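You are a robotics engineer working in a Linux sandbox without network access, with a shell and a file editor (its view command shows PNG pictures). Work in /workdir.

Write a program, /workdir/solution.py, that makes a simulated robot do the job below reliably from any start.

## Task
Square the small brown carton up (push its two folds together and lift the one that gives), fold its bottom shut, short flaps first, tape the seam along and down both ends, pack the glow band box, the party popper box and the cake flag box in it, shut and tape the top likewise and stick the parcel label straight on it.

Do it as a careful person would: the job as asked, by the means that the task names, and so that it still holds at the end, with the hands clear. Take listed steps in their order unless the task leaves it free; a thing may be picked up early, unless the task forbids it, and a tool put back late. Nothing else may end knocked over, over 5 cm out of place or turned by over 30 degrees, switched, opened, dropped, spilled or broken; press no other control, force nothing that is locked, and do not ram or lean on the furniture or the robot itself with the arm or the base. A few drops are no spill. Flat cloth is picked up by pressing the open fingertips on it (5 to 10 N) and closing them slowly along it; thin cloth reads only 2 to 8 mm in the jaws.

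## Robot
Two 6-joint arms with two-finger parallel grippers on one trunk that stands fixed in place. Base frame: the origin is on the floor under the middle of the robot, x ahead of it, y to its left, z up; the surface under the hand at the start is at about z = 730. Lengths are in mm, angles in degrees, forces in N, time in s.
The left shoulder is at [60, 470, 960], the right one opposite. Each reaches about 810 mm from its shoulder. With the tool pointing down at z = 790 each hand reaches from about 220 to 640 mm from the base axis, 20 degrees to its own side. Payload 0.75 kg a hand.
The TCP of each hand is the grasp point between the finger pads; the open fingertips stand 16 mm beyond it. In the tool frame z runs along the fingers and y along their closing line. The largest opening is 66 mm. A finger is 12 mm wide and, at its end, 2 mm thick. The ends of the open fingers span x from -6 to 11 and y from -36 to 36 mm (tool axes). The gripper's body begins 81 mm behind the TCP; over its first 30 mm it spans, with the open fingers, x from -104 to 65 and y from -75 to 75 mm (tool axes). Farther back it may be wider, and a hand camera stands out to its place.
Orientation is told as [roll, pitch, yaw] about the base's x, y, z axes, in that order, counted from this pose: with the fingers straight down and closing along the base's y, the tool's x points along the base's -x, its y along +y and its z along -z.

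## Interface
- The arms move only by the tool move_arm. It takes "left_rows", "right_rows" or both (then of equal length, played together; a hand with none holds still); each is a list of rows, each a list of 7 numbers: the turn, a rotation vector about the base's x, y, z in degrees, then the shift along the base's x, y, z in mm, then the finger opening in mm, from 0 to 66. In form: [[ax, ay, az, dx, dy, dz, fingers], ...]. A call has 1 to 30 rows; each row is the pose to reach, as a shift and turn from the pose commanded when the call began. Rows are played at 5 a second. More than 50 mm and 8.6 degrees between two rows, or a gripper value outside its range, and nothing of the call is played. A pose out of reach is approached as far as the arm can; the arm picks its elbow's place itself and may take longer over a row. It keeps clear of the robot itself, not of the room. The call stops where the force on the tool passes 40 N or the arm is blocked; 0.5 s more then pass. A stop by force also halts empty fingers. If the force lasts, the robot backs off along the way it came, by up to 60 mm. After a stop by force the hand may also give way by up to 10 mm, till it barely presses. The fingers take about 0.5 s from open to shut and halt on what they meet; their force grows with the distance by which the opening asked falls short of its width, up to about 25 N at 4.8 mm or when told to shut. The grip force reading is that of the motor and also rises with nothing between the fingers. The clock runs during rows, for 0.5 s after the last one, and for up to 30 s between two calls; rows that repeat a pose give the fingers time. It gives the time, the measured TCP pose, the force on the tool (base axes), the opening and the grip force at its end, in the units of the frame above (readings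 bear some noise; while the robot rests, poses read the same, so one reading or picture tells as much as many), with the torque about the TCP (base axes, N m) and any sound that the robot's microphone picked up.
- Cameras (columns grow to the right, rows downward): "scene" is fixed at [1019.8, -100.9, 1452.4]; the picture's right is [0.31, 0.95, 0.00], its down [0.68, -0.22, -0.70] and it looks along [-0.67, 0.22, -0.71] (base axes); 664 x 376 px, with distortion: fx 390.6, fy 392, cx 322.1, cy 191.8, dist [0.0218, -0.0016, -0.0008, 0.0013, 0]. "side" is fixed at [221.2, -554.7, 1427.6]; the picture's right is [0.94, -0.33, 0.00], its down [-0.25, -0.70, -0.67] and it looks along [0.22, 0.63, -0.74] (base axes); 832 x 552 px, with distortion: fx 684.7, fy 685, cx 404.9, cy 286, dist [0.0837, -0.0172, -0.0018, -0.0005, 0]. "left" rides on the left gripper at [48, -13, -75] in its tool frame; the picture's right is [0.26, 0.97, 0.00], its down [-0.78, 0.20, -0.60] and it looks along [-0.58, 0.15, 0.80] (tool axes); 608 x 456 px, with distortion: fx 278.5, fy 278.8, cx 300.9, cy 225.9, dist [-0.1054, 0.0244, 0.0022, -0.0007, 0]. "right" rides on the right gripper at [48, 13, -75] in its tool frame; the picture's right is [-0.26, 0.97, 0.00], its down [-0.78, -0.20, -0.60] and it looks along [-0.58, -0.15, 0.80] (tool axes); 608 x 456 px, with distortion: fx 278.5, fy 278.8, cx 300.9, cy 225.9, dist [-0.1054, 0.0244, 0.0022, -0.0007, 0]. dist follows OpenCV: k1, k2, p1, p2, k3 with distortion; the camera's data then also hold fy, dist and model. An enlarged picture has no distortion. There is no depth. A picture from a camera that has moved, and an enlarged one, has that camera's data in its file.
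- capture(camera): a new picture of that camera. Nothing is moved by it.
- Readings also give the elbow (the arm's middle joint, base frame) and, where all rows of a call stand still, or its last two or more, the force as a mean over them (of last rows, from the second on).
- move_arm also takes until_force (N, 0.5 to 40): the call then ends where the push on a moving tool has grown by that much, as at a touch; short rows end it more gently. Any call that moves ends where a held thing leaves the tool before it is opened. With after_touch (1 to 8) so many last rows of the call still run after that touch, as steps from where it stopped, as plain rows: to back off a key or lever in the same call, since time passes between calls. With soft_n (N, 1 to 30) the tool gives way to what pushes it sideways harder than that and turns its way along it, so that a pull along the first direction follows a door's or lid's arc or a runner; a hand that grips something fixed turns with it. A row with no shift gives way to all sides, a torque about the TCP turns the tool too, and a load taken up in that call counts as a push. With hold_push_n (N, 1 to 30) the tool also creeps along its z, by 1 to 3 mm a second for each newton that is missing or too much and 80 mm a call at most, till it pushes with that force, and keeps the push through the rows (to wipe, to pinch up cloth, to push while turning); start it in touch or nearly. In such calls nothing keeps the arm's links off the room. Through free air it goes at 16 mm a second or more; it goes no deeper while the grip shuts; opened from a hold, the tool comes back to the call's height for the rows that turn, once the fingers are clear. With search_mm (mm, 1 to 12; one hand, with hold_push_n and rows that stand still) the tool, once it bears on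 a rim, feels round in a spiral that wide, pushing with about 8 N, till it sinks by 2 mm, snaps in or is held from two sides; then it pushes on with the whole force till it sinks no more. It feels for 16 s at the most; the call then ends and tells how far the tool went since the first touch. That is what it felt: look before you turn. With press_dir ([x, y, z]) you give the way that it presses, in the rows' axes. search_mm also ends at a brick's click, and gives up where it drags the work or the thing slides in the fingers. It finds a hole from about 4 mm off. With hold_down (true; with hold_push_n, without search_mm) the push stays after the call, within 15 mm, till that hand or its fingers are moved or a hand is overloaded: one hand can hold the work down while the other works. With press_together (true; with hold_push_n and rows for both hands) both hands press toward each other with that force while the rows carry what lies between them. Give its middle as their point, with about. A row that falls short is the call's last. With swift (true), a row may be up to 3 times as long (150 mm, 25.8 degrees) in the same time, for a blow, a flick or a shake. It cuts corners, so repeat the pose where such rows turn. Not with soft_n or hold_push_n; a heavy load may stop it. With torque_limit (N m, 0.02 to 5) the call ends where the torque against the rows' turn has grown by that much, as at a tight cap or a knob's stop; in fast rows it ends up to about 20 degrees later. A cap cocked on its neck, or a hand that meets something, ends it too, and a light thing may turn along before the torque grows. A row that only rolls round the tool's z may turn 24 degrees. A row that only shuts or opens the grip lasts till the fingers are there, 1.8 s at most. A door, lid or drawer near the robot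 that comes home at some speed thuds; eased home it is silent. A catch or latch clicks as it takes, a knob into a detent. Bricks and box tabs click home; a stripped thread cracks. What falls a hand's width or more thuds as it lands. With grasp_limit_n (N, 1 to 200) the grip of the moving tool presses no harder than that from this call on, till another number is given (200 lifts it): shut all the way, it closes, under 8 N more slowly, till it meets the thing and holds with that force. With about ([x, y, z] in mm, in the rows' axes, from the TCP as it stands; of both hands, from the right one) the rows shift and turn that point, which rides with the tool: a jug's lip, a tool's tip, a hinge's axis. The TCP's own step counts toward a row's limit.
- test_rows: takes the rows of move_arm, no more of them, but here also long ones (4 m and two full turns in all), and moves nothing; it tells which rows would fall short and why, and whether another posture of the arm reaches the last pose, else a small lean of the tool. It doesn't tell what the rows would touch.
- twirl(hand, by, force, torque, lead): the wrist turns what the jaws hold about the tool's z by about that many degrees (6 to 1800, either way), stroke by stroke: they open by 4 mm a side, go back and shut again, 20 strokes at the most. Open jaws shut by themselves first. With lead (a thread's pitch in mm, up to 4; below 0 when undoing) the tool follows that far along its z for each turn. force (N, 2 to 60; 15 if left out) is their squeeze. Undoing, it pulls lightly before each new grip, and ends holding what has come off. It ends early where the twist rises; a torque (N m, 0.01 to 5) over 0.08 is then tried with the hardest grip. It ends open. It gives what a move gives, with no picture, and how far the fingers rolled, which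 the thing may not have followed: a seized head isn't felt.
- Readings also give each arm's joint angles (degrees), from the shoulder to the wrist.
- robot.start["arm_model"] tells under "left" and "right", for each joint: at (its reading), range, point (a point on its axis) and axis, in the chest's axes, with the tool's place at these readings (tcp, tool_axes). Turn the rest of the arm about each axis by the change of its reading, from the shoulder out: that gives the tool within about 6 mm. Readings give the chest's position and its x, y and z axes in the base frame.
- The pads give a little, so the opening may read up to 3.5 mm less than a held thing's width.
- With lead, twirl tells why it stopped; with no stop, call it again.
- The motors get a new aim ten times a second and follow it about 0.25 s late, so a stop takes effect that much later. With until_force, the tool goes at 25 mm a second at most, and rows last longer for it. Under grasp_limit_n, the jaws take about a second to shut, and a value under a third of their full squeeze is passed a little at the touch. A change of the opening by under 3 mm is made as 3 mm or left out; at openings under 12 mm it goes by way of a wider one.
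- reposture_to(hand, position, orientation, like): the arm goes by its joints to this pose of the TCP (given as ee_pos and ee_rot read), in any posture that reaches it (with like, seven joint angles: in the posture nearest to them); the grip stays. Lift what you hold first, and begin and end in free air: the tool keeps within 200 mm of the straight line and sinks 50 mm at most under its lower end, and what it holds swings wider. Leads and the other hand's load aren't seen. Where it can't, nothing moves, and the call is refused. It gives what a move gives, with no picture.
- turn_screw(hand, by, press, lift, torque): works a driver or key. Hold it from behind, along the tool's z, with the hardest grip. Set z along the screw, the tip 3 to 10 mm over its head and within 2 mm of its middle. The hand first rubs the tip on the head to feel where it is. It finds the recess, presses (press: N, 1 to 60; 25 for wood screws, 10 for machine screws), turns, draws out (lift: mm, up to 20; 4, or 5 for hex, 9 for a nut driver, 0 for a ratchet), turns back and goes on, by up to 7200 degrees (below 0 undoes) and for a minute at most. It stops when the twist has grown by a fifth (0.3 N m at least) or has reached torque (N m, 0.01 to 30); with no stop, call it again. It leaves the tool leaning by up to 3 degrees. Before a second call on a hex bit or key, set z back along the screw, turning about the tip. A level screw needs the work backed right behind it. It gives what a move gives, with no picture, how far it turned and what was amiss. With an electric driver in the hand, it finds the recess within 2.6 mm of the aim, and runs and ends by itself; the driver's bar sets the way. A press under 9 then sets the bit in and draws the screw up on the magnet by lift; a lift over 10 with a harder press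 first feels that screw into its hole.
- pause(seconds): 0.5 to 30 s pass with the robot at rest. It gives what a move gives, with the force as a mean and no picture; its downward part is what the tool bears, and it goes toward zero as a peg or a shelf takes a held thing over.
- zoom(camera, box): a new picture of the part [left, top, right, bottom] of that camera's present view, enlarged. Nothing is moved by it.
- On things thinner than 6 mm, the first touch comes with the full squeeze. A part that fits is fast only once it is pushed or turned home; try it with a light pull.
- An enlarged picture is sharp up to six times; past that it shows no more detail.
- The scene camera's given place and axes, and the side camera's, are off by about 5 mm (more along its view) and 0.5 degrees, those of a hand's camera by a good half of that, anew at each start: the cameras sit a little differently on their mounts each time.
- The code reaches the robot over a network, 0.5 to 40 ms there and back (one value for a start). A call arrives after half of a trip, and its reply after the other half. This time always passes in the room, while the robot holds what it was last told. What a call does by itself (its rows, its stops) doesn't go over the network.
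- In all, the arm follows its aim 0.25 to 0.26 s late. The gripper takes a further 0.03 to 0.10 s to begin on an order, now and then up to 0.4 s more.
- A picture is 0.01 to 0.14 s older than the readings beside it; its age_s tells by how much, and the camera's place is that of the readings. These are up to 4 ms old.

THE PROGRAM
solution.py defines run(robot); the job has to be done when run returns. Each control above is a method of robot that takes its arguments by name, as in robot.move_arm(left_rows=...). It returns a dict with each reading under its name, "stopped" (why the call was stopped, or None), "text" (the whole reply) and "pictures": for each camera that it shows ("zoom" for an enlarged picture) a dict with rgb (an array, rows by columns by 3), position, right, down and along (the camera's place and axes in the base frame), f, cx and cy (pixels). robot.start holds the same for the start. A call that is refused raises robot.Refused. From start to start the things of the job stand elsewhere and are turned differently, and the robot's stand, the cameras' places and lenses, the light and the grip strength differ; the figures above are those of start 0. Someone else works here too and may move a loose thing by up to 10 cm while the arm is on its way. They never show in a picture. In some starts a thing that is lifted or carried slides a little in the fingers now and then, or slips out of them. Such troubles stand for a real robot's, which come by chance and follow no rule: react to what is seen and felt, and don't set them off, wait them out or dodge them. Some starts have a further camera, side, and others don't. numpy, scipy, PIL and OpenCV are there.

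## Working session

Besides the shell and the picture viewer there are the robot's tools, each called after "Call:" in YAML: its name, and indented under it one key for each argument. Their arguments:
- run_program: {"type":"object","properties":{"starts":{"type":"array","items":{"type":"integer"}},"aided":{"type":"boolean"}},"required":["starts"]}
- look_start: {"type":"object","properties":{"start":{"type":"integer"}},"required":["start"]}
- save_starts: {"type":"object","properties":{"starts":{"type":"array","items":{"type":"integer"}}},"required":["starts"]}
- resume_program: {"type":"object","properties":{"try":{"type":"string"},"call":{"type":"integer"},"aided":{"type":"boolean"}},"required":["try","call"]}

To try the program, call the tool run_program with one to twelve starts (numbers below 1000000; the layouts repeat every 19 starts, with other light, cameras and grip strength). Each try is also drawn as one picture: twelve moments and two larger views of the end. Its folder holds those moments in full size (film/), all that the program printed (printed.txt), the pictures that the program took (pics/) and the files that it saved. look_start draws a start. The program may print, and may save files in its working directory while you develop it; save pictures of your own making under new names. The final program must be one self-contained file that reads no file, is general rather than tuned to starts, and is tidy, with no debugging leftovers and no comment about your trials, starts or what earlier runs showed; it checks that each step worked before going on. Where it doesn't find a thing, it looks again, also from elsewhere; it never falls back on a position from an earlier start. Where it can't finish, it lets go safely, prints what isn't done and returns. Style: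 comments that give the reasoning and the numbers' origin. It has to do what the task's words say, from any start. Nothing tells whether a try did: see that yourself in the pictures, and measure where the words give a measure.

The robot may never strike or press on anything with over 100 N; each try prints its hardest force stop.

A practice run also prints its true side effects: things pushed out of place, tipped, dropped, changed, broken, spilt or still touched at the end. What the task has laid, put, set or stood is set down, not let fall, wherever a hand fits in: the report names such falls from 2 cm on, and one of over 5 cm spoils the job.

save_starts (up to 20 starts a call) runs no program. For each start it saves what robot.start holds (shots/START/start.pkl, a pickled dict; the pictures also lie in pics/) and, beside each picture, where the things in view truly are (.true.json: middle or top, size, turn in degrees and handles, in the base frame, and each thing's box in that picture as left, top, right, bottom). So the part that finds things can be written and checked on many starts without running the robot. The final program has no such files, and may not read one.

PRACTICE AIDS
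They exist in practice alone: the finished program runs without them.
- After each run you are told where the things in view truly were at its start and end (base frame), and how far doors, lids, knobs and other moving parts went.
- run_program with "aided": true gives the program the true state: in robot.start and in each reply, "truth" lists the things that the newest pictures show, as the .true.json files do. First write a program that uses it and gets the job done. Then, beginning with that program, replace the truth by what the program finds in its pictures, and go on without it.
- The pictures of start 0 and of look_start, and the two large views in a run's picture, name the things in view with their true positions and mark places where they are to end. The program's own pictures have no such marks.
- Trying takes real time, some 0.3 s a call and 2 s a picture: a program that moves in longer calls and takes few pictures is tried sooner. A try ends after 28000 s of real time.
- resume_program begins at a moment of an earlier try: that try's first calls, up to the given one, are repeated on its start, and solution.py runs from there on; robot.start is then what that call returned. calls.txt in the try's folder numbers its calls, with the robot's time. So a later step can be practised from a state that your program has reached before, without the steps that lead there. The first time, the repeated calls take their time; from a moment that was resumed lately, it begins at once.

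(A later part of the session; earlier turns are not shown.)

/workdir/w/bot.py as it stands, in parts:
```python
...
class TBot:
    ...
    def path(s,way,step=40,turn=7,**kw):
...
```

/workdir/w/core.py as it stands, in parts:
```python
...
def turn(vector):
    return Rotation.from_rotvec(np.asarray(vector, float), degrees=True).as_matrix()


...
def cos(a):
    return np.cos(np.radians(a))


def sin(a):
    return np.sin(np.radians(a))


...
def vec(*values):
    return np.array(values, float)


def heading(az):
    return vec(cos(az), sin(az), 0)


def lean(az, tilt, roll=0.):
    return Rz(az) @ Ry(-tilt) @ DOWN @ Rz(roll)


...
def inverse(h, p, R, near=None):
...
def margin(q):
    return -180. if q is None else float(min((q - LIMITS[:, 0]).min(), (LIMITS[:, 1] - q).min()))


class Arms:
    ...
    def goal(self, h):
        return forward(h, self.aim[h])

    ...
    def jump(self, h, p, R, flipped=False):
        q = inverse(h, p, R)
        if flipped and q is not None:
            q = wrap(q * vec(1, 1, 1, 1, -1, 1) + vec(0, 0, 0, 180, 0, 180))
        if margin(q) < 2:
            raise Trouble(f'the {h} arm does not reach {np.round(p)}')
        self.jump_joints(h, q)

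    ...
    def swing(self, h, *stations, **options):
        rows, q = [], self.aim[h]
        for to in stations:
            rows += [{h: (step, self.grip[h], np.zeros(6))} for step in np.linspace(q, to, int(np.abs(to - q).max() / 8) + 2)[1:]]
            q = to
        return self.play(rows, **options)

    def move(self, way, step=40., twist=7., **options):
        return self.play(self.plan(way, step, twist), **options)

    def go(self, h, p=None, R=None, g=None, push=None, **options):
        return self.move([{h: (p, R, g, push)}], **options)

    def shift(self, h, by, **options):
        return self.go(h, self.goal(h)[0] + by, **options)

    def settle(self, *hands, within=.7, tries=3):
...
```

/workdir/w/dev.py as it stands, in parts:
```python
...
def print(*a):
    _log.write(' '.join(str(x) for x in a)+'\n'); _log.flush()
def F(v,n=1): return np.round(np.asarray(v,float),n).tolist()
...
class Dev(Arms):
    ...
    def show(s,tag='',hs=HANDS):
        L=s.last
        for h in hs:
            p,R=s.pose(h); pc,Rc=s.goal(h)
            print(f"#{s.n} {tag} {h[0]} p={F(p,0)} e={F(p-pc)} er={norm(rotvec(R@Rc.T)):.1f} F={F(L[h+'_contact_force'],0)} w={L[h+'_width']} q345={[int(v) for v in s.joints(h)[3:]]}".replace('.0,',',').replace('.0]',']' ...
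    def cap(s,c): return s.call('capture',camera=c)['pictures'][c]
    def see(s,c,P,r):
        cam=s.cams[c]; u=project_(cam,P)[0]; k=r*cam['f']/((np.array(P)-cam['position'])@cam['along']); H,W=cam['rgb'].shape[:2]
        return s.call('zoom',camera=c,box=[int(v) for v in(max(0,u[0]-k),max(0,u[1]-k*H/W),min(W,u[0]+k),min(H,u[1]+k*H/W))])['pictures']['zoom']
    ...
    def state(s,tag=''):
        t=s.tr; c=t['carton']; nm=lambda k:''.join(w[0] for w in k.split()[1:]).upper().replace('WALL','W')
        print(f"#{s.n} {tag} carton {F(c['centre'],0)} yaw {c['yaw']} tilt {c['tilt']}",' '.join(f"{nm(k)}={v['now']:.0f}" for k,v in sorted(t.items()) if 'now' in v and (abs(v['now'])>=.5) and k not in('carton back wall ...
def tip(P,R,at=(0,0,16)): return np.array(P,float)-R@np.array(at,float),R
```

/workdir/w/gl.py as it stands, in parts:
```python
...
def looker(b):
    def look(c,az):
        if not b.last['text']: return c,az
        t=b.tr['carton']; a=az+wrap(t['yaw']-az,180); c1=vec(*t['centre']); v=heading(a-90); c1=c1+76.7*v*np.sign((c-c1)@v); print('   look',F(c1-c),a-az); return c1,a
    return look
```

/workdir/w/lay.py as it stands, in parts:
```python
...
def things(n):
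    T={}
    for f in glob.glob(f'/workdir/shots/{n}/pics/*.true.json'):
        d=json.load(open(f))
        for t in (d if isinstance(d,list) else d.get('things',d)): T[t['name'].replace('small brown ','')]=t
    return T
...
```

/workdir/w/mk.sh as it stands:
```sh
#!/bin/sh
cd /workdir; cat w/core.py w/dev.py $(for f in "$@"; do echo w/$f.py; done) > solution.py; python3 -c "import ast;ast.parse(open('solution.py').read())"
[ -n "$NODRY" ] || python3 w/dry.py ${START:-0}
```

Call:
resume_program:
  try: "065_start0"
  call: 262
  aided: true

```text
start 0: the program ran to its end; ended at 437 s after 18 calls; force stops 0; side effects: none; picture: runs/066_start0/film.png
truly, at the start (base frame, mm): small brown carton middle [415.0, 80.0, 732.0], turned -111.0 degrees; glow band box middle [407.0, -246.0, 757.0], turned -5.0 degrees; small brown carton inside top [373.0, 96.0, 808.0], turned -111.0 degrees; party popper box middle [438.0, 362.0, 760.0], turned -93.0 degrees; cake flag box middle [353.0, 366.0, 755.0], turned -93.0 degrees; parcel label middle [553.0, 355.0, 814.0], turned -93.0 degrees; small brown carton back wall middle [361.0, -60.0, 741.0], turned to 178.0 degrees (shut 90.0, open 0.0); small brown carton right wall middle [348.0, -93.0, 734.0], turned to 2.0 degrees (shut 90.0, open 0.0); small brown carton back bottom flap middle [278.0, -28.0, 741.0], turned to 0.0 degrees (shut 90.0, open 0.0); small brown carton back top flap middle [444.0, -92.0, 741.0], turned to 0.0 degrees (shut 90.0, open 0.0); small brown carton right bottom flap middle [269.0, -62.0, 734.0], turned to -0.0 degrees (shut 90.0, open 0.0); small brown carton right top flap middle [427.0, -124.0, 734.0], turned to -0.0 degrees (shut 90.0, open 0.0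); order board middle [478.0, 360.0, 734.0], turned -93.0 degrees; label feeder middle [579.0, 354.0, 776.0], turned -93.0 degrees; yellow birthday t-shirt middle [400.0, 619.0, 758.0], its own corners (two of the hem, then the upper outer ends) [[337.0, 637.0, 732.0], [366.0, 550.0, 732.0], [396.0, 523.0, 731.0], [356.0, 701.0, 731.0]], the middle of its top edge [500.0, 598.0, 732.0], 20% lying open; small brown carton front bottom flap middle [332.0, 112.0, 732.0], turned to 0.0 degrees (shut 90.0, open 0.0)
truly, at the end (base frame, mm): small brown carton middle [266.0, 4.0, 782.0], turned 90.0 degrees; glow band box middle [407.0, -245.0, 757.0], turned -5.0 degrees; small brown carton inside top [343.0, 4.0, 738.0], turned 90.0 degrees; party popper box middle [438.0, 362.0, 760.0], turned -93.0 degrees; cake flag box middle [353.0, 366.0, 755.0], turned -93.0 degrees; parcel label middle [553.0, 355.0, 814.0], turned -93.0 degrees; small brown carton left top flap middle [343.0, -106.0, 867.0], turned to -1.2 degrees (shut 90.0, open 0.0); small brown carton right top flap middle [343.0, 118.0, 867.0], turned to 0.8 degrees (shut 90.0, open 0.0); small brown carton back top flap middle [420.0, 10.0, 871.0], turned to -0.1 degrees (shut 90.0, open 0.0); small brown carton left wall middle [343.0, -105.0, 782.0], turned to 87.4 degrees (shut 90.0, open 0.0); small brown carton right wall middle [343.0, 119.0, 782.0], turned to 87.4 degrees (shut 90.0, open 0.0); small brown carton front top flap middle [266.0, 4.0, 871.0], turned to 0.0 degrees (shut 90.0, open 0.0); small brown carton back wall middle [420.0, 10.0, 782.0], turned to 92.6 degrees (shut 90.0, open 0.0); small brown carton left bottom flap middle [342.0, -67.0, 736.0], turned to 89.9 degrees (shut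 90.0, open 0.0); small brown carton right bottom flap middle [345.0, 81.0, 736.0], turned to 89.9 degrees (shut 90.0, open 0.0); small brown carton back bottom flap middle [382.0, 10.0, 732.0], turned to 90.2 degrees (shut 90.0, open 0.0)
truly, parts that move: small brown carton back wall turns from 90 (shut) to 0 (open) degrees: 178 at the start, 92.6 to 178 on the way, 92.6 at the end; small brown carton right wall turns from 90 (shut) to 0 (open) degrees: 2 at the start, 2 to 87.4 on the way, 87.4 at the end; small brown carton back bottom flap turns from 90 (shut) to 0 (open) degrees: 0 at the start, 0 to 90.2 on the way, 90.2 at the end; small brown carton back top flap turns from 90 (shut) to 0 (open) degrees: 0 at the start, -0.1 to 1.1 on the way, -0.1 at the end; small brown carton right bottom flap turns from 90 (shut) to 0 (open) degrees: -0 at the start, -0 to 90 on the way, 89.9 at the end; small brown carton right top flap turns from 90 (shut) to 0 (open) degrees: -0 at the start, -1.6 to 0.8 on the way, 0.8 at the end; small brown carton front bottom flap turns from 90 (shut) to 0 (open) degrees: 0 at the start, 0 to 90.3 on the way, 90.2 at the end; small brown carton left bottom flap turns from 90 (shut) to 0 (open) degrees: 90 at the start, 89.9 to 90 on the way, 89.9 at the end
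```

```bash
cd /workdir; cat $(ls -d runs/*/ | tail -1)log.txt; python3 - <<'E'
import sys; sys.path.insert(0,'/workdir/w'); import lay
for k,t in lay.things(0).items():
    if 'carton' not in k or 'inside' in k: print(t)
E
grep -o '"name": "goal[^}]*}' -h shots/0/pics/*.true.json start0/pics/*.json | sort -u
```

```text
#270 at carton [467.0, 8.0, 732.0] yaw 93.0 tilt 0 BBF=90 FBF=90 LBF=90 LW=87 RBF=90 RW=87
#270 at l p=[353,116,828] e=[0.7,0.2,-0.1] er=0.5 F=[-2,6,4] w=40.0 q345=[-84,55,139]
#270 at r p=[359,-109,827] e=[-0.7,-1.7,-1.8] er=0.6 F=[-1,-8,4] w=40.2 q345=[-88,52,139]
#273 grip carton [467.0, 7.0, 732.0] yaw 93.0 tilt 0 BBF=90 FBF=90 LBF=90 LW=87 RBF=90 RW=87
#273 grip l p=[353,115,828] e=[1.3,-0.4,-0.2] er=0.8 F=[-2,7,4] w=2.5 q345=[-83,55,139]
#273 grip r p=[359,-109,827] e=[-0.6,-1.4,-1.8] er=1.0 F=[-3,-7,3] w=2.5 q345=[-88,52,138]
#275 rolled carton [266.0, 3.0, 795.0] yaw 90.0 tilt 90 BBF=90 FBF=90 LBF=90 LTF=1 LW=87 RBF=90 RTF=-2 RW=87
#275 rolled l p=[367,114,911] e=[2.2,2.5,1.4] er=0.8 F=[-10,9,-2] w=2.5 q345=[20,101,41]
#275 rolled r p=[362,-111,908] e=[-3.1,0.4,-1.7] er=1.2 F=[-15,-10,-2] w=2.5 q345=[20,102,40]
#279 off carton [266.0, 4.0, 782.0] yaw 90.0 tilt 90 BBF=90 FBF=90 LBF=90 LTF=-1 LW=87 RBF=90 RTF=1 RW=87
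#279 off l p=[366,114,926] e=[1.3,2.6,-1.1] er=0.3 F=[-0,0,-6] w=39.5 q345=[20,104,42]
#279 off r p=[366,-111,924] e=[0.6,0.2,-3.4] er=0.5 F=[-2,-2,-5] w=40.5 q345=[20,105,42]
{'name': 'glow band box', 'centre': [407.0, -246.0, 757.0], 'size': [180.0, 36.0, 36.0], 'yaw': -5.0, 'tilt': 0, 'foot_top_z': [739.0, 775.0]}
{'name': 'small brown carton inside', 'top': [373.0, 96.0, 808.0], 'size': [208.0, 138.0], 'yaw': -111.0}
{'name': 'party popper box', 'centre': [438.0, 362.0, 760.0], 'size': [110.0, 52.0, 42.0], 'yaw': -93.0, 'tilt': 0, 'foot_top_z': [739.0, 781.0], 'box': [182, 42, 301, 133]}
{'name': 'cake flag box', 'centre': [353.0, 366.0, 755.0], 'size': [95.0, 50.0, 32.0], 'yaw': -93.0, 'tilt': 0, 'foot_top_z': [739.0, 771.0], 'box': [205, -15, 323, 46]}
{'name': 'parcel label', 'centre': [553.0, 355.0, 814.0], 'size': [76.0, 114.0, 0.0], 'yaw': -93.0, 'tilt': 0, 'foot_top_z': [813.0, 815.0], 'box': [182, 142, 257, 245]}
{'name': 'order board', 'centre': [478.0, 360.0, 734.0], 'size': [160.0, 340.0, 9.0], 'yaw': -93.0, 'tilt': 0, 'foot_top_z': [730.0, 739.0], 'box': [169, -14, 362, 238]}
{'name': 'label feeder', 'centre': [579.0, 354.0, 776.0], 'size': [120.0, 118.0, 75.0], 'yaw': -93.0, 'tilt': 0, 'foot_top_z': [739.0, 814.0], 'box': [171, 141, 275, 263]}
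{'name': 'yellow birthday t-shirt', 'centre': [400.0, 619.0, 758.0], 'corners': [[385.0, 508.0, 741.0], [517.0, 571.0, 738.0], [405.0, 718.0, 768.0], [309.0, 697.0, 743.0]], 'top_z': 803.0, 'own_corners': [[337.0, 637.0, 732.0], [366.0, 550.0, 732.0], [396.0, 523.0, 731.0], [356.0, 701.0, 731.0]], 'lies_open': 0.2, 'neck': [500.0, 598.0, 732.0], 'box': [371, 19, 576, 199]}
```

```bash
cd /workdir
cat > w/pk.py <<'E'
SIDE={'left':1,'right':-1}
BOX={'glow band box':(180,36,36),'party popper box':(110,52,42),'cake flag box':(95,50,32)}
def spread(b,c,az):
    u=heading(az); v=heading(az-90)
    def at(out,z): return {h:(*tip(c+s*out*v+z*Z,lean(az+90+90*s,30),(2,0,16)),0) for h,s in SIDE.items()}
    b.move([at(55,150)],step=30); b.move([at(55,100)],step=15); b.move([at(75,100),at(100,98)],step=6); b.move([at(60,100),at(55,150)],step=15)
def pack(b,h,name,B,yaw,c,az,end,along,across,tilt,off,st):
    """end: +1 if the D405 points along +u in the carton; off: grip offset toward the D405's back side"""
    L,W,H=BOX[name]; u=heading(az); v=heading(az-90)
    Rin=turn(-u*tilt)@lean(az+90-90*end,0); qin=inverse(h,c+170*Z,Rin)
    opts=[(y,inverse(h,B+20*Z,lean(y,0))) for y in(yaw,yaw+180)]
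    y,q=min((o for o in opts if margin(o[1])>5),key=lambda o:abs(o[1][5]-qin[5]))
    R=lean(y,0); P=B+(H/2-1)*Z-off*heading(y); K=R.T@(B-P)
    b.jump(h,P+110*Z,R); b.go(h,P+25*Z,g=W+10); b.settle(h); b.go(h,P,step=8); b.go(h,g=0,grasp_limit_n=12); b.go(h); b.show('grip',[h])
    b.go(h,P+190*Z,step=20); st('lifted')
    low=737.5+1.5+W/2*abs(sin(tilt))+H/2*cos(tilt)
    at=lambda a,z,g=None:{h:(*tip(np.r_[(c+a*u+across*v)[:2],z],Rin,K),g)}
    a0=end*off-17*end; a0=np.clip(a0,L/2-95,95-L/2)
    b.swing(h,inverse(h,*at(a0,low+185)[h][:2])); b.move([at(a0,low+55)],step=15); b.move([at(along,low+50),at(along,low)],step=8); b.settle(h); st('in'); b.show('in',[h])
    b.move([at(along,low,W+8)]); b.move([at(along,low+25),at(a0,low+35)],step=10); b.move([at(a0,low+170)],step=20); b.shift(h,vec(0,SIDE[h]*200,0)); st('out')
E
cat > w/e37.py <<'E'
def run(robot):
    b=Dev(robot,resume=('066_start0',279)); c=vec(343,7,782); az=90; look=looker(b)
    def st(t): b.see('scene',c+40*Z,330); b.state(t); print('   ',*[(F(b.tr[k]['centre'],0),b.tr[k]['yaw'],b.tr[k]['tilt']) for k in BOX])
    b.move([{h:(b.goal(h)[0]+vec(-20,s*30,25),) for h,s in SIDE.items()}])
    spread(b,c,az); b.move([{h:(b.goal(h)[0]+vec(0,s*200,30),) for h,s in SIDE.items()}]); st('spread'); c,az=look(c,az)
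    pack(b,'right','glow band box',vec(407,-245,757),-5,c,az,1,0,44,20,17,st); c,az=look(c,az)
    pack(b,'left','party popper box',vec(438,362,760),-93,c,az,-1,53,-23,-10,-30,st); c,az=look(c,az)
    pack(b,'left','cake flag box',vec(353,366,755),-93,c,az,1,-60,-23,-10,-30,st)
    b.cap('side')
E
python3 - <<'E'
s=open('/workdir/w/pk.py').read()
s=s.replace("a0=end*off-17*end; a0=np.clip(a0,L/2-95,95-L/2)","a0=end*(off-17)")
open('/workdir/w/pk.py','w').write(s)
E
w/mk.sh gl pk e37
```

```text
  call 281 close {'hands': 6}
  call 310 left: |q4| 79 margin 28 dist 575 [ 56.  39.  48.   8.  98. -33.]
  call 326 left: |q4| 73 margin 20 dist 598 [ 58.  50.  30.   9. 105. 150.]
  call 327 left: |q4| 82 margin 18 dist 593 [ 58.  52.  52.   9.  82. 147.]
  call 328 left: |q4| 78 margin 10 dist 579 [ 59.  60.  48.   9.  78. 147.]
  call 330 left: |q4| 78 margin 10 dist 576 [ 59.  60.  48.   9.  78. 147.]
  call 331 left: |q4| 79 margin 11 dist 577 [ 58.  53.  53.   9.  79. 146.]
  call 332 left: |q4| 81 margin 18 dist 593 [ 58.  49.  35.   9. 101. 149.]
dry ok 56
```

```bash
cd /workdir; python3 - <<'E'
s=open('/workdir/w/pk.py').read()
s=s[:s.index('def pack')]+'''def pack(b,h,name,B,yaw,c,az,along,across,tilt,pitch,off,st):
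    """off: the box's middle lies this far ahead of the TCP (toward the D405)"""
    L,W,H=BOX[name]; u=heading(az); v=heading(az-90)
    Rin=turn(-u*tilt)@lean(az+90+90*SIDE[h],pitch); qin=inverse(h,c+170*Z,Rin)
    opts=[(y,inverse(h,B+20*Z,lean(y,pitch))) for y in(yaw,yaw+180)]
    y,q=min((o for o in opts if margin(o[1])>5),key=lambda o:abs(o[1][5]-qin[5]))
    R=lean(y,pitch); P=B+(H/2-1)*Z-off*heading(y); K=R.T@(B-P)
    b.jump(h,P+110*Z,R); b.go(h,P+28*Z,g=W+10); b.settle(h); b.go(h,P,step=8); b.go(h,g=0,grasp_limit_n=12); b.go(h); b.show('grip',[h])
    b.go(h,P+190*Z,step=20); st('lifted')
    low=737.5+1.5+W/2*abs(sin(tilt))+H/2*cos(tilt)
    at=lambda a,z,g=None:{h:(*tip(np.r_[(c+a*u+across*v)[:2],z],Rin,K),g)}
    a0=np.clip(along,L/2-95,95-L/2)
    b.swing(h,inverse(h,*at(a0,low+182)[h][:2])); b.move([at(a0,low+55)],step=15); b.move([at(along,low+50),at(along,low)],step=8); b.settle(h); st('in'); b.show('in',[h])
    b.move([at(along,low,W+8)]); b.move([at(along,low+25),at(a0,low+35)],step=10); b.move([at(a0,low+165)],step=20); b.shift(h,vec(0,SIDE[h]*200,0)); st('out')
'''
s=s.replace("at(55,150)],step=30","at(58,150)],step=30").replace("at(55,100)","at(60,100)").replace("at(55,150)","at(60,150)")
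open('/workdir/w/pk.py','w').write(s)
s=open('/workdir/w/e37.py').read()
s=s.replace("c,az,1,0,44,20,17,st","c,az,0,44,20,10,0,st").replace("c,az,-1,53,-23,-10,-30,st","c,az,53,-23,-10,4,-28,st").replace("c,az,1,-60,-23,-10,-30,st","c,az,-60,-23,-10,20,30,st")
open('/workdir/w/e37.py','w').write(s)
E
w/mk.sh gl pk e37
```

```text
  call 281 close {'hands': 6}
dry ok 56
```

```bash
cd /workdir && ls w && wc -l w/*.py | tail -60
```

```text
an1.py
an2.py
an3.py
an4.py
an5.py
base.py
bot.py
col.py
core.py
dev.py
dry.py
e1.py
e10.py
e11.py
e12.py
e13.py
e14.py
e15.py
e16.py
e17.py
e18.py
e19.py
e2.py
e20.py
e21.py
e22.py
e23.py
e24.py
e25.py
e26.py
e27.py
e28.py
e29.py
e3.py
e30.py
e31.py
e32.py
e33.py
e34.py
e35.py
e36.py
e37.py
e4.py
e5.py
e6.py
e7.py
e8.py
e9.py
fl.py
gl.py
gunlib.py
last.sh
lay.py
m1.png
m2.png
mk.sh
mont.py
ortho.py
pk.py
rl.py
sfm.py
sh.py
tp.py
   11 w/an1.py
   32 w/an2.py
   18 w/an3.py
   18 w/an4.py
    9 w/an5.py
  102 w/base.py
   93 w/bot.py
   16 w/col.py
  283 w/core.py
   54 w/dev.py
   45 w/dry.py
   15 w/e1.py
   20 w/e10.py
   26 w/e11.py
   16 w/e12.py
   19 w/e13.py
   10 w/e14.py
   11 w/e15.py
    5 w/e16.py
   18 w/e17.py
    7 w/e18.py
   20 w/e19.py
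   31 w/e2.py
   11 w/e20.py
   13 w/e21.py
   11 w/e22.py
   13 w/e23.py
   18 w/e24.py
   17 w/e25.py
   16 w/e26.py
   17 w/e27.py
    6 w/e28.py
   17 w/e29.py
   15 w/e3.py
   12 w/e30.py
    7 w/e31.py
   14 w/e32.py
   16 w/e33.py
    6 w/e34.py
   17 w/e35.py
    4 w/e36.py
    9 w/e37.py
   14 w/e4.py
   10 w/e5.py
   18 w/e6.py
   17 w/e7.py
   15 w/e8.py
   14 w/e9.py
   36 w/fl.py
   32 w/gl.py
   13 w/gunlib.py
   21 w/lay.py
   14 w/mont.py
   10 w/ortho.py
   20 w/pk.py
   26 w/rl.py
   73 w/sfm.py
   33 w/sh.py
   42 w/tp.py
 1526 total
```

```bash
cd /workdir && cat w/core.py
```

```text
import re
import numpy as np, cv2
from scipy.spatial.transform import Rotation
from scipy.optimize import least_squares

HANDS = ('left', 'right')
X, Y, Z = np.eye(3)
DOWN = np.diag([-1., 1, -1])
TABLE = 730.


class Trouble(Exception):
    """A step that did not work and cannot be mended."""


def turn(vector):
    return Rotation.from_rotvec(np.asarray(vector, float), degrees=True).as_matrix()


def rotvec(R):
    return Rotation.from_matrix(R).as_rotvec(degrees=True)


def Rx(a):
    c, s = cos(a), sin(a)
    return np.array([[1, 0, 0], [0, c, -s], [0, s, c]])


def Ry(a):
    c, s = cos(a), sin(a)
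    return np.array([[c, 0, s], [0, 1, 0], [-s, 0, c]])


def Rz(a):
    c, s = cos(a), sin(a)
    return np.array([[c, -s, 0], [s, c, 0], [0, 0, 1]])


def cos(a):
    return np.cos(np.radians(a))


def sin(a):
    return np.sin(np.radians(a))


def atan2(y, x):
    return np.degrees(np.arctan2(y, x))


def wrap(a, period=360.):
    return (a + period / 2) % period - period / 2


def norm(v):
    return float(np.linalg.norm(v))


def unit(v):
    return np.asarray(v, float) / norm(v)


def vec(*values):
    return np.array(values, float)


def heading(az):
    return vec(cos(az), sin(az), 0)


def lean(az, tilt, roll=0.):
    return Rz(az) @ Ry(-tilt) @ DOWN @ Rz(roll)


def tool(z, y):
    z = unit(z)
    y = unit(y - z * (z @ y))
    return np.column_stack([np.cross(y, z), y, z])


SIGN = {'left': -1, 'right': 1}
LIMITS = np.array([[-175, 175], [-104, 70], [2, 178], [-175, 175], [-105, 126], [-175, 175]], float)
STIFFNESS = np.array([3.6, 7., 5.5, 1.3, 2., .25])
UPPER, KINK, FORE, HAND = np.hypot(60, 300), atan2(60, 300), 300., 199.7


def shoulder(h):
    return vec(60, -470 * SIGN[h], 960)


def links(h, q):
    s = SIGN[h]
    upper = Rz(s * q[0]) @ Ry(q[1])
    fore = upper @ Ry(q[2])
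    elbow = shoulder(h) + upper @ vec(60, 0, 300)
    wrist = elbow + FORE * fore[:, 2]
    R = fore @ Rz(s * q[3]) @ Ry(q[4]) @ Rz(s * q[5])
    return elbow, wrist, wrist + HAND * R[:, 2], R


def forward(h, q):
    return links(h, q)[2:]


def inverse(h, p, R, near=None):
    s = SIGN[h]
    w = p - HAND * R[:, 2] - shoulder(h)
    c = (w @ w - UPPER ** 2 - FORE ** 2) / (2 * UPPER * FORE)
    if abs(c) > 1:
        return None
    bend, waist = np.degrees(np.arccos(c)), atan2(w[1], w[0])
    rise = atan2(np.hypot(w[0], w[1]), w[2]) - atan2(FORE * sin(bend), UPPER + FORE * c)
    M = (Rz(waist) @ Ry(rise + bend)).T @ R
    q = vec(s * waist, rise - KINK, bend + KINK, s * atan2(M[1, 2], M[0, 2]),
            np.degrees(np.arccos(np.clip(M[2, 2], -1, 1))), s * atan2(M[2, 1], -M[2, 0]))
    if near is None:
        return q
    options = [q, q * vec(1, 1, 1, 1, -1, 1) + vec(0, 0, 0, 180, 0, 180)]
    options = [near + wrap(o - near) for o in options]
    return min(options, key=lambda o: np.abs(o - near).sum())


def wrench(force, at=(0, 0, 0)):
    return np.r_[force, np.cross(at, force) / 1000]


def give(h, q, push):
    if not np.any(push):
        return np.zeros(6)
    p, R = forward(h, q)
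    moved = [forward(h, q + step) for step in np.eye(6) * .01]
    levers = np.array([np.r_[(p1 - p) / 1000, np.radians(rotvec(R1 @ R.T))] for p1, R1 in moved]) / np.radians(.01)
    return levers @ push / STIFFNESS


def margin(q):
    return -180. if q is None else float(min((q - LIMITS[:, 0]).min(), (LIMITS[:, 1] - q).min()))


class Arms:
    def __init__(self, robot):
        self.robot, self.last = robot, robot.start
        self.offset = {h: np.zeros(6) for h in HANDS}
        self.grip = {h: self.last[h + '_width'] for h in HANDS}
        self.aim, self.push, self.sent, self.sense, self.trim = {}, {}, {}, {}, {}
        for h in HANDS:
            self.adopt(h)

    def call(self, name, **arguments):
        self.last = getattr(self.robot, name)(**arguments)
        return self.last

    def reading(self, h):
        coarse = np.delete(np.array(self.last[h + '_joint angles'], float), 2)
        R = Rotation.from_euler('xyz', self.last[h + '_ee_rot'], degrees=True).as_matrix() @ DOWN
        fine = inverse(h, np.array(self.last[h + '_ee_pos'], float), R, coarse)
        return coarse if fine is None or np.abs(fine - coarse).max() > .5 else fine

    def joints(self, h):
        return self.reading(h) + self.offset[h]

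    def pose(self, h):
        return forward(h, self.joints(h))

    def goal(self, h):
        return forward(h, self.aim[h])

    def error(self, h):
        return self.pose(h)[0] - self.goal(h)[0]

    def width(self, h):
        return self.last[h + '_width']

    def adopt(self, h):
        self.aim[h], self.sent[h] = self.joints(h), self.reading(h)
        self.sense[h], self.trim[h], self.push[h] = np.zeros(6), np.zeros(6), np.zeros(6)

    def lag(self, h, q, sense):
        out = np.hypot(*(links(h, q)[1] - shoulder(h))[:2])
        middle = vec(0, .11 + .0023 * out, .385, 0, .075, 0)
        band = vec(.205, .62 + .00077 * out, .505, .3, .295, .3)
        return middle - sense * band + self.trim[h]

    def jump(self, h, p, R, flipped=False):
        q = inverse(h, p, R)
        if flipped and q is not None:
            q = wrap(q * vec(1, 1, 1, 1, -1, 1) + vec(0, 0, 0, 180, 0, 180))
        if margin(q) < 2:
            raise Trouble(f'the {h} arm does not reach {np.round(p)}')
        self.jump_joints(h, q)

    def jump_joints(self, h, q):
        sense, self.trim[h] = np.sign(q - self.aim[h]), np.zeros(6)
        sent = q - self.offset[h] - self.lag(h, q, sense)
        p, R = forward(h, sent)
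        self.call('reposture_to', hand=h, position=p.tolist(), like=np.insert(sent, 2, 0).tolist(),
                  orientation=Rotation.from_matrix(R @ DOWN).as_euler('xyz', degrees=True).tolist())
        self.aim[h], self.sent[h], self.sense[h] = q, sent, sense

    def plan(self, way, step, twist):
        hands = [h for h in HANDS if any(h in stop for stop in way)]
        now = {h: (*self.goal(h), self.grip[h], self.push[h]) for h in hands}
        q, rows = dict(self.aim), []
        for stop in way:
            to = {h: [a if b is None else b for a, b in zip(now[h], (*stop.get(h, ()), *[None] * 4))] for h in hands}
            for h in hands:
                to[h][3] = to[h][3] if len(to[h][3]) == 6 else wrench(to[h][3])
            spin = {h: rotvec(to[h][1] @ now[h][1].T) for h in hands}
            count = int(max(max(norm(to[h][0] - now[h][0]) / step, norm(spin[h]) / twist, norm(to[h][3] - now[h][3]) / 4) for h in hands) - 1e-6) + 1
            for t in np.arange(1, count + 1) / count:
                for h in hands:
                    p = now[h][0] + t * (to[h][0] - now[h][0])
                    q[h] = inverse(h, p, turn(t * spin[h]) @ now[h][1], q[h])
                    if q[h] is None or margin(q[h] - self.offset[h]) < 1:
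                        raise Trouble(f'the {h} arm does not reach {np.round(p)} {q[h]}')
                rows.append({h: (q[h], *(now[h][k] + t * (to[h][k] - now[h][k]) for k in (2, 3))) for h in hands})
            now = to
        return rows

    def play(self, rows, carrying=False, **options):
        hands = list(rows[0])
        sent, sense, steps = dict(self.sent), dict(self.sense), []
        wish = {h: self.aim[h] + give(h, self.aim[h], self.push[h]) for h in hands}
        for row in rows:
            before = dict(sent)
            for h, (q, _, push) in row.items():
                q = q + give(h, q, push)
                sense[h] = np.clip(sense[h] + (q - wish[h]) / .05, -1, 1)
                wish[h], sent[h] = q, q - self.offset[h] - self.lag(h, q, sense[h])
            ends = [(forward(h, before[h]), forward(h, sent[h])) for h in hands]
            parts = int(max(max(norm(b[0] - a[0]) / 49, norm(rotvec(b[1] @ a[1].T)) / 8.4) for a, b in ends)) + 1
            for t in np.arange(1, parts + 1) / parts:
                steps.append({h: (before[h] + t * (sent[h] - before[h]), sense[h], *row[h]) for h in hands})
        held = {h: (self.sent[h], self.sense[h], self.aim[h], self.grip[h], self.push[h]) for h in HANDS}
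        while steps:
            batch, arguments = steps[:30], {}
            for h in batch[0]:
                p0, R0 = forward(h, self.sent[h])
                poses = [(*forward(h, s[h][0]), s[h][3]) for s in batch]
                arguments[h + '_rows'] = [np.r_[rotvec(R @ R0.T), p - p0, g].tolist() for p, R, g in poses]
                self.sent[h], self.sense[h], self.aim[h], self.grip[h], self.push[h] = batch[-1][h]
            stopped = self.call('move_arm', **arguments, **options)['stopped']
            if not stopped:
                steps = steps[30:]
                continue
            for h in HANDS:
                self.adopt(h)
            if carrying or 'left the tool' not in stopped:
                return False
            row = int(re.search(r'row (\d+)', stopped).group(1))
            steps = [{**held, **s} for s in steps[row - 1:]]
        return True

    def swing(self, h, *stations, **options):
        rows, q = [], self.aim[h]
        for to in stations:
            rows += [{h: (step, self.grip[h], np.zeros(6))} for step in np.linspace(q, to, int(np.abs(to - q).max() / 8) + 2)[1:]]
            q = to
        return self.play(rows, **options)

    def move(self, way, step=40., twist=7., **options):
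        return self.play(self.plan(way, step, twist), **options)

    def go(self, h, p=None, R=None, g=None, push=None, **options):
        return self.move([{h: (p, R, g, push)}], **options)

    def shift(self, h, by, **options):
        return self.go(h, self.goal(h)[0] + by, **options)

    def settle(self, *hands, within=.7, tries=3):
        for _ in range(tries):
            off = [h for h in hands if norm(self.error(h)) > within]
            if not off:
                break
            back, there = {}, {}
            for h in off:
                miss = self.aim[h] - self.joints(h)
                side = np.where(self.sense[h] < 0, -1., 1.)
                again = (miss * side < -.03) | (np.abs(self.sense[h]) < 1)
                self.trim[h] = self.trim[h] - np.clip(miss, -.6, .6)
                back[h] = (self.aim[h] - .4 * side * again, self.grip[h], self.push[h])
                there[h] = (self.aim[h], self.grip[h], self.push[h])
            self.play([back, back, there])
```

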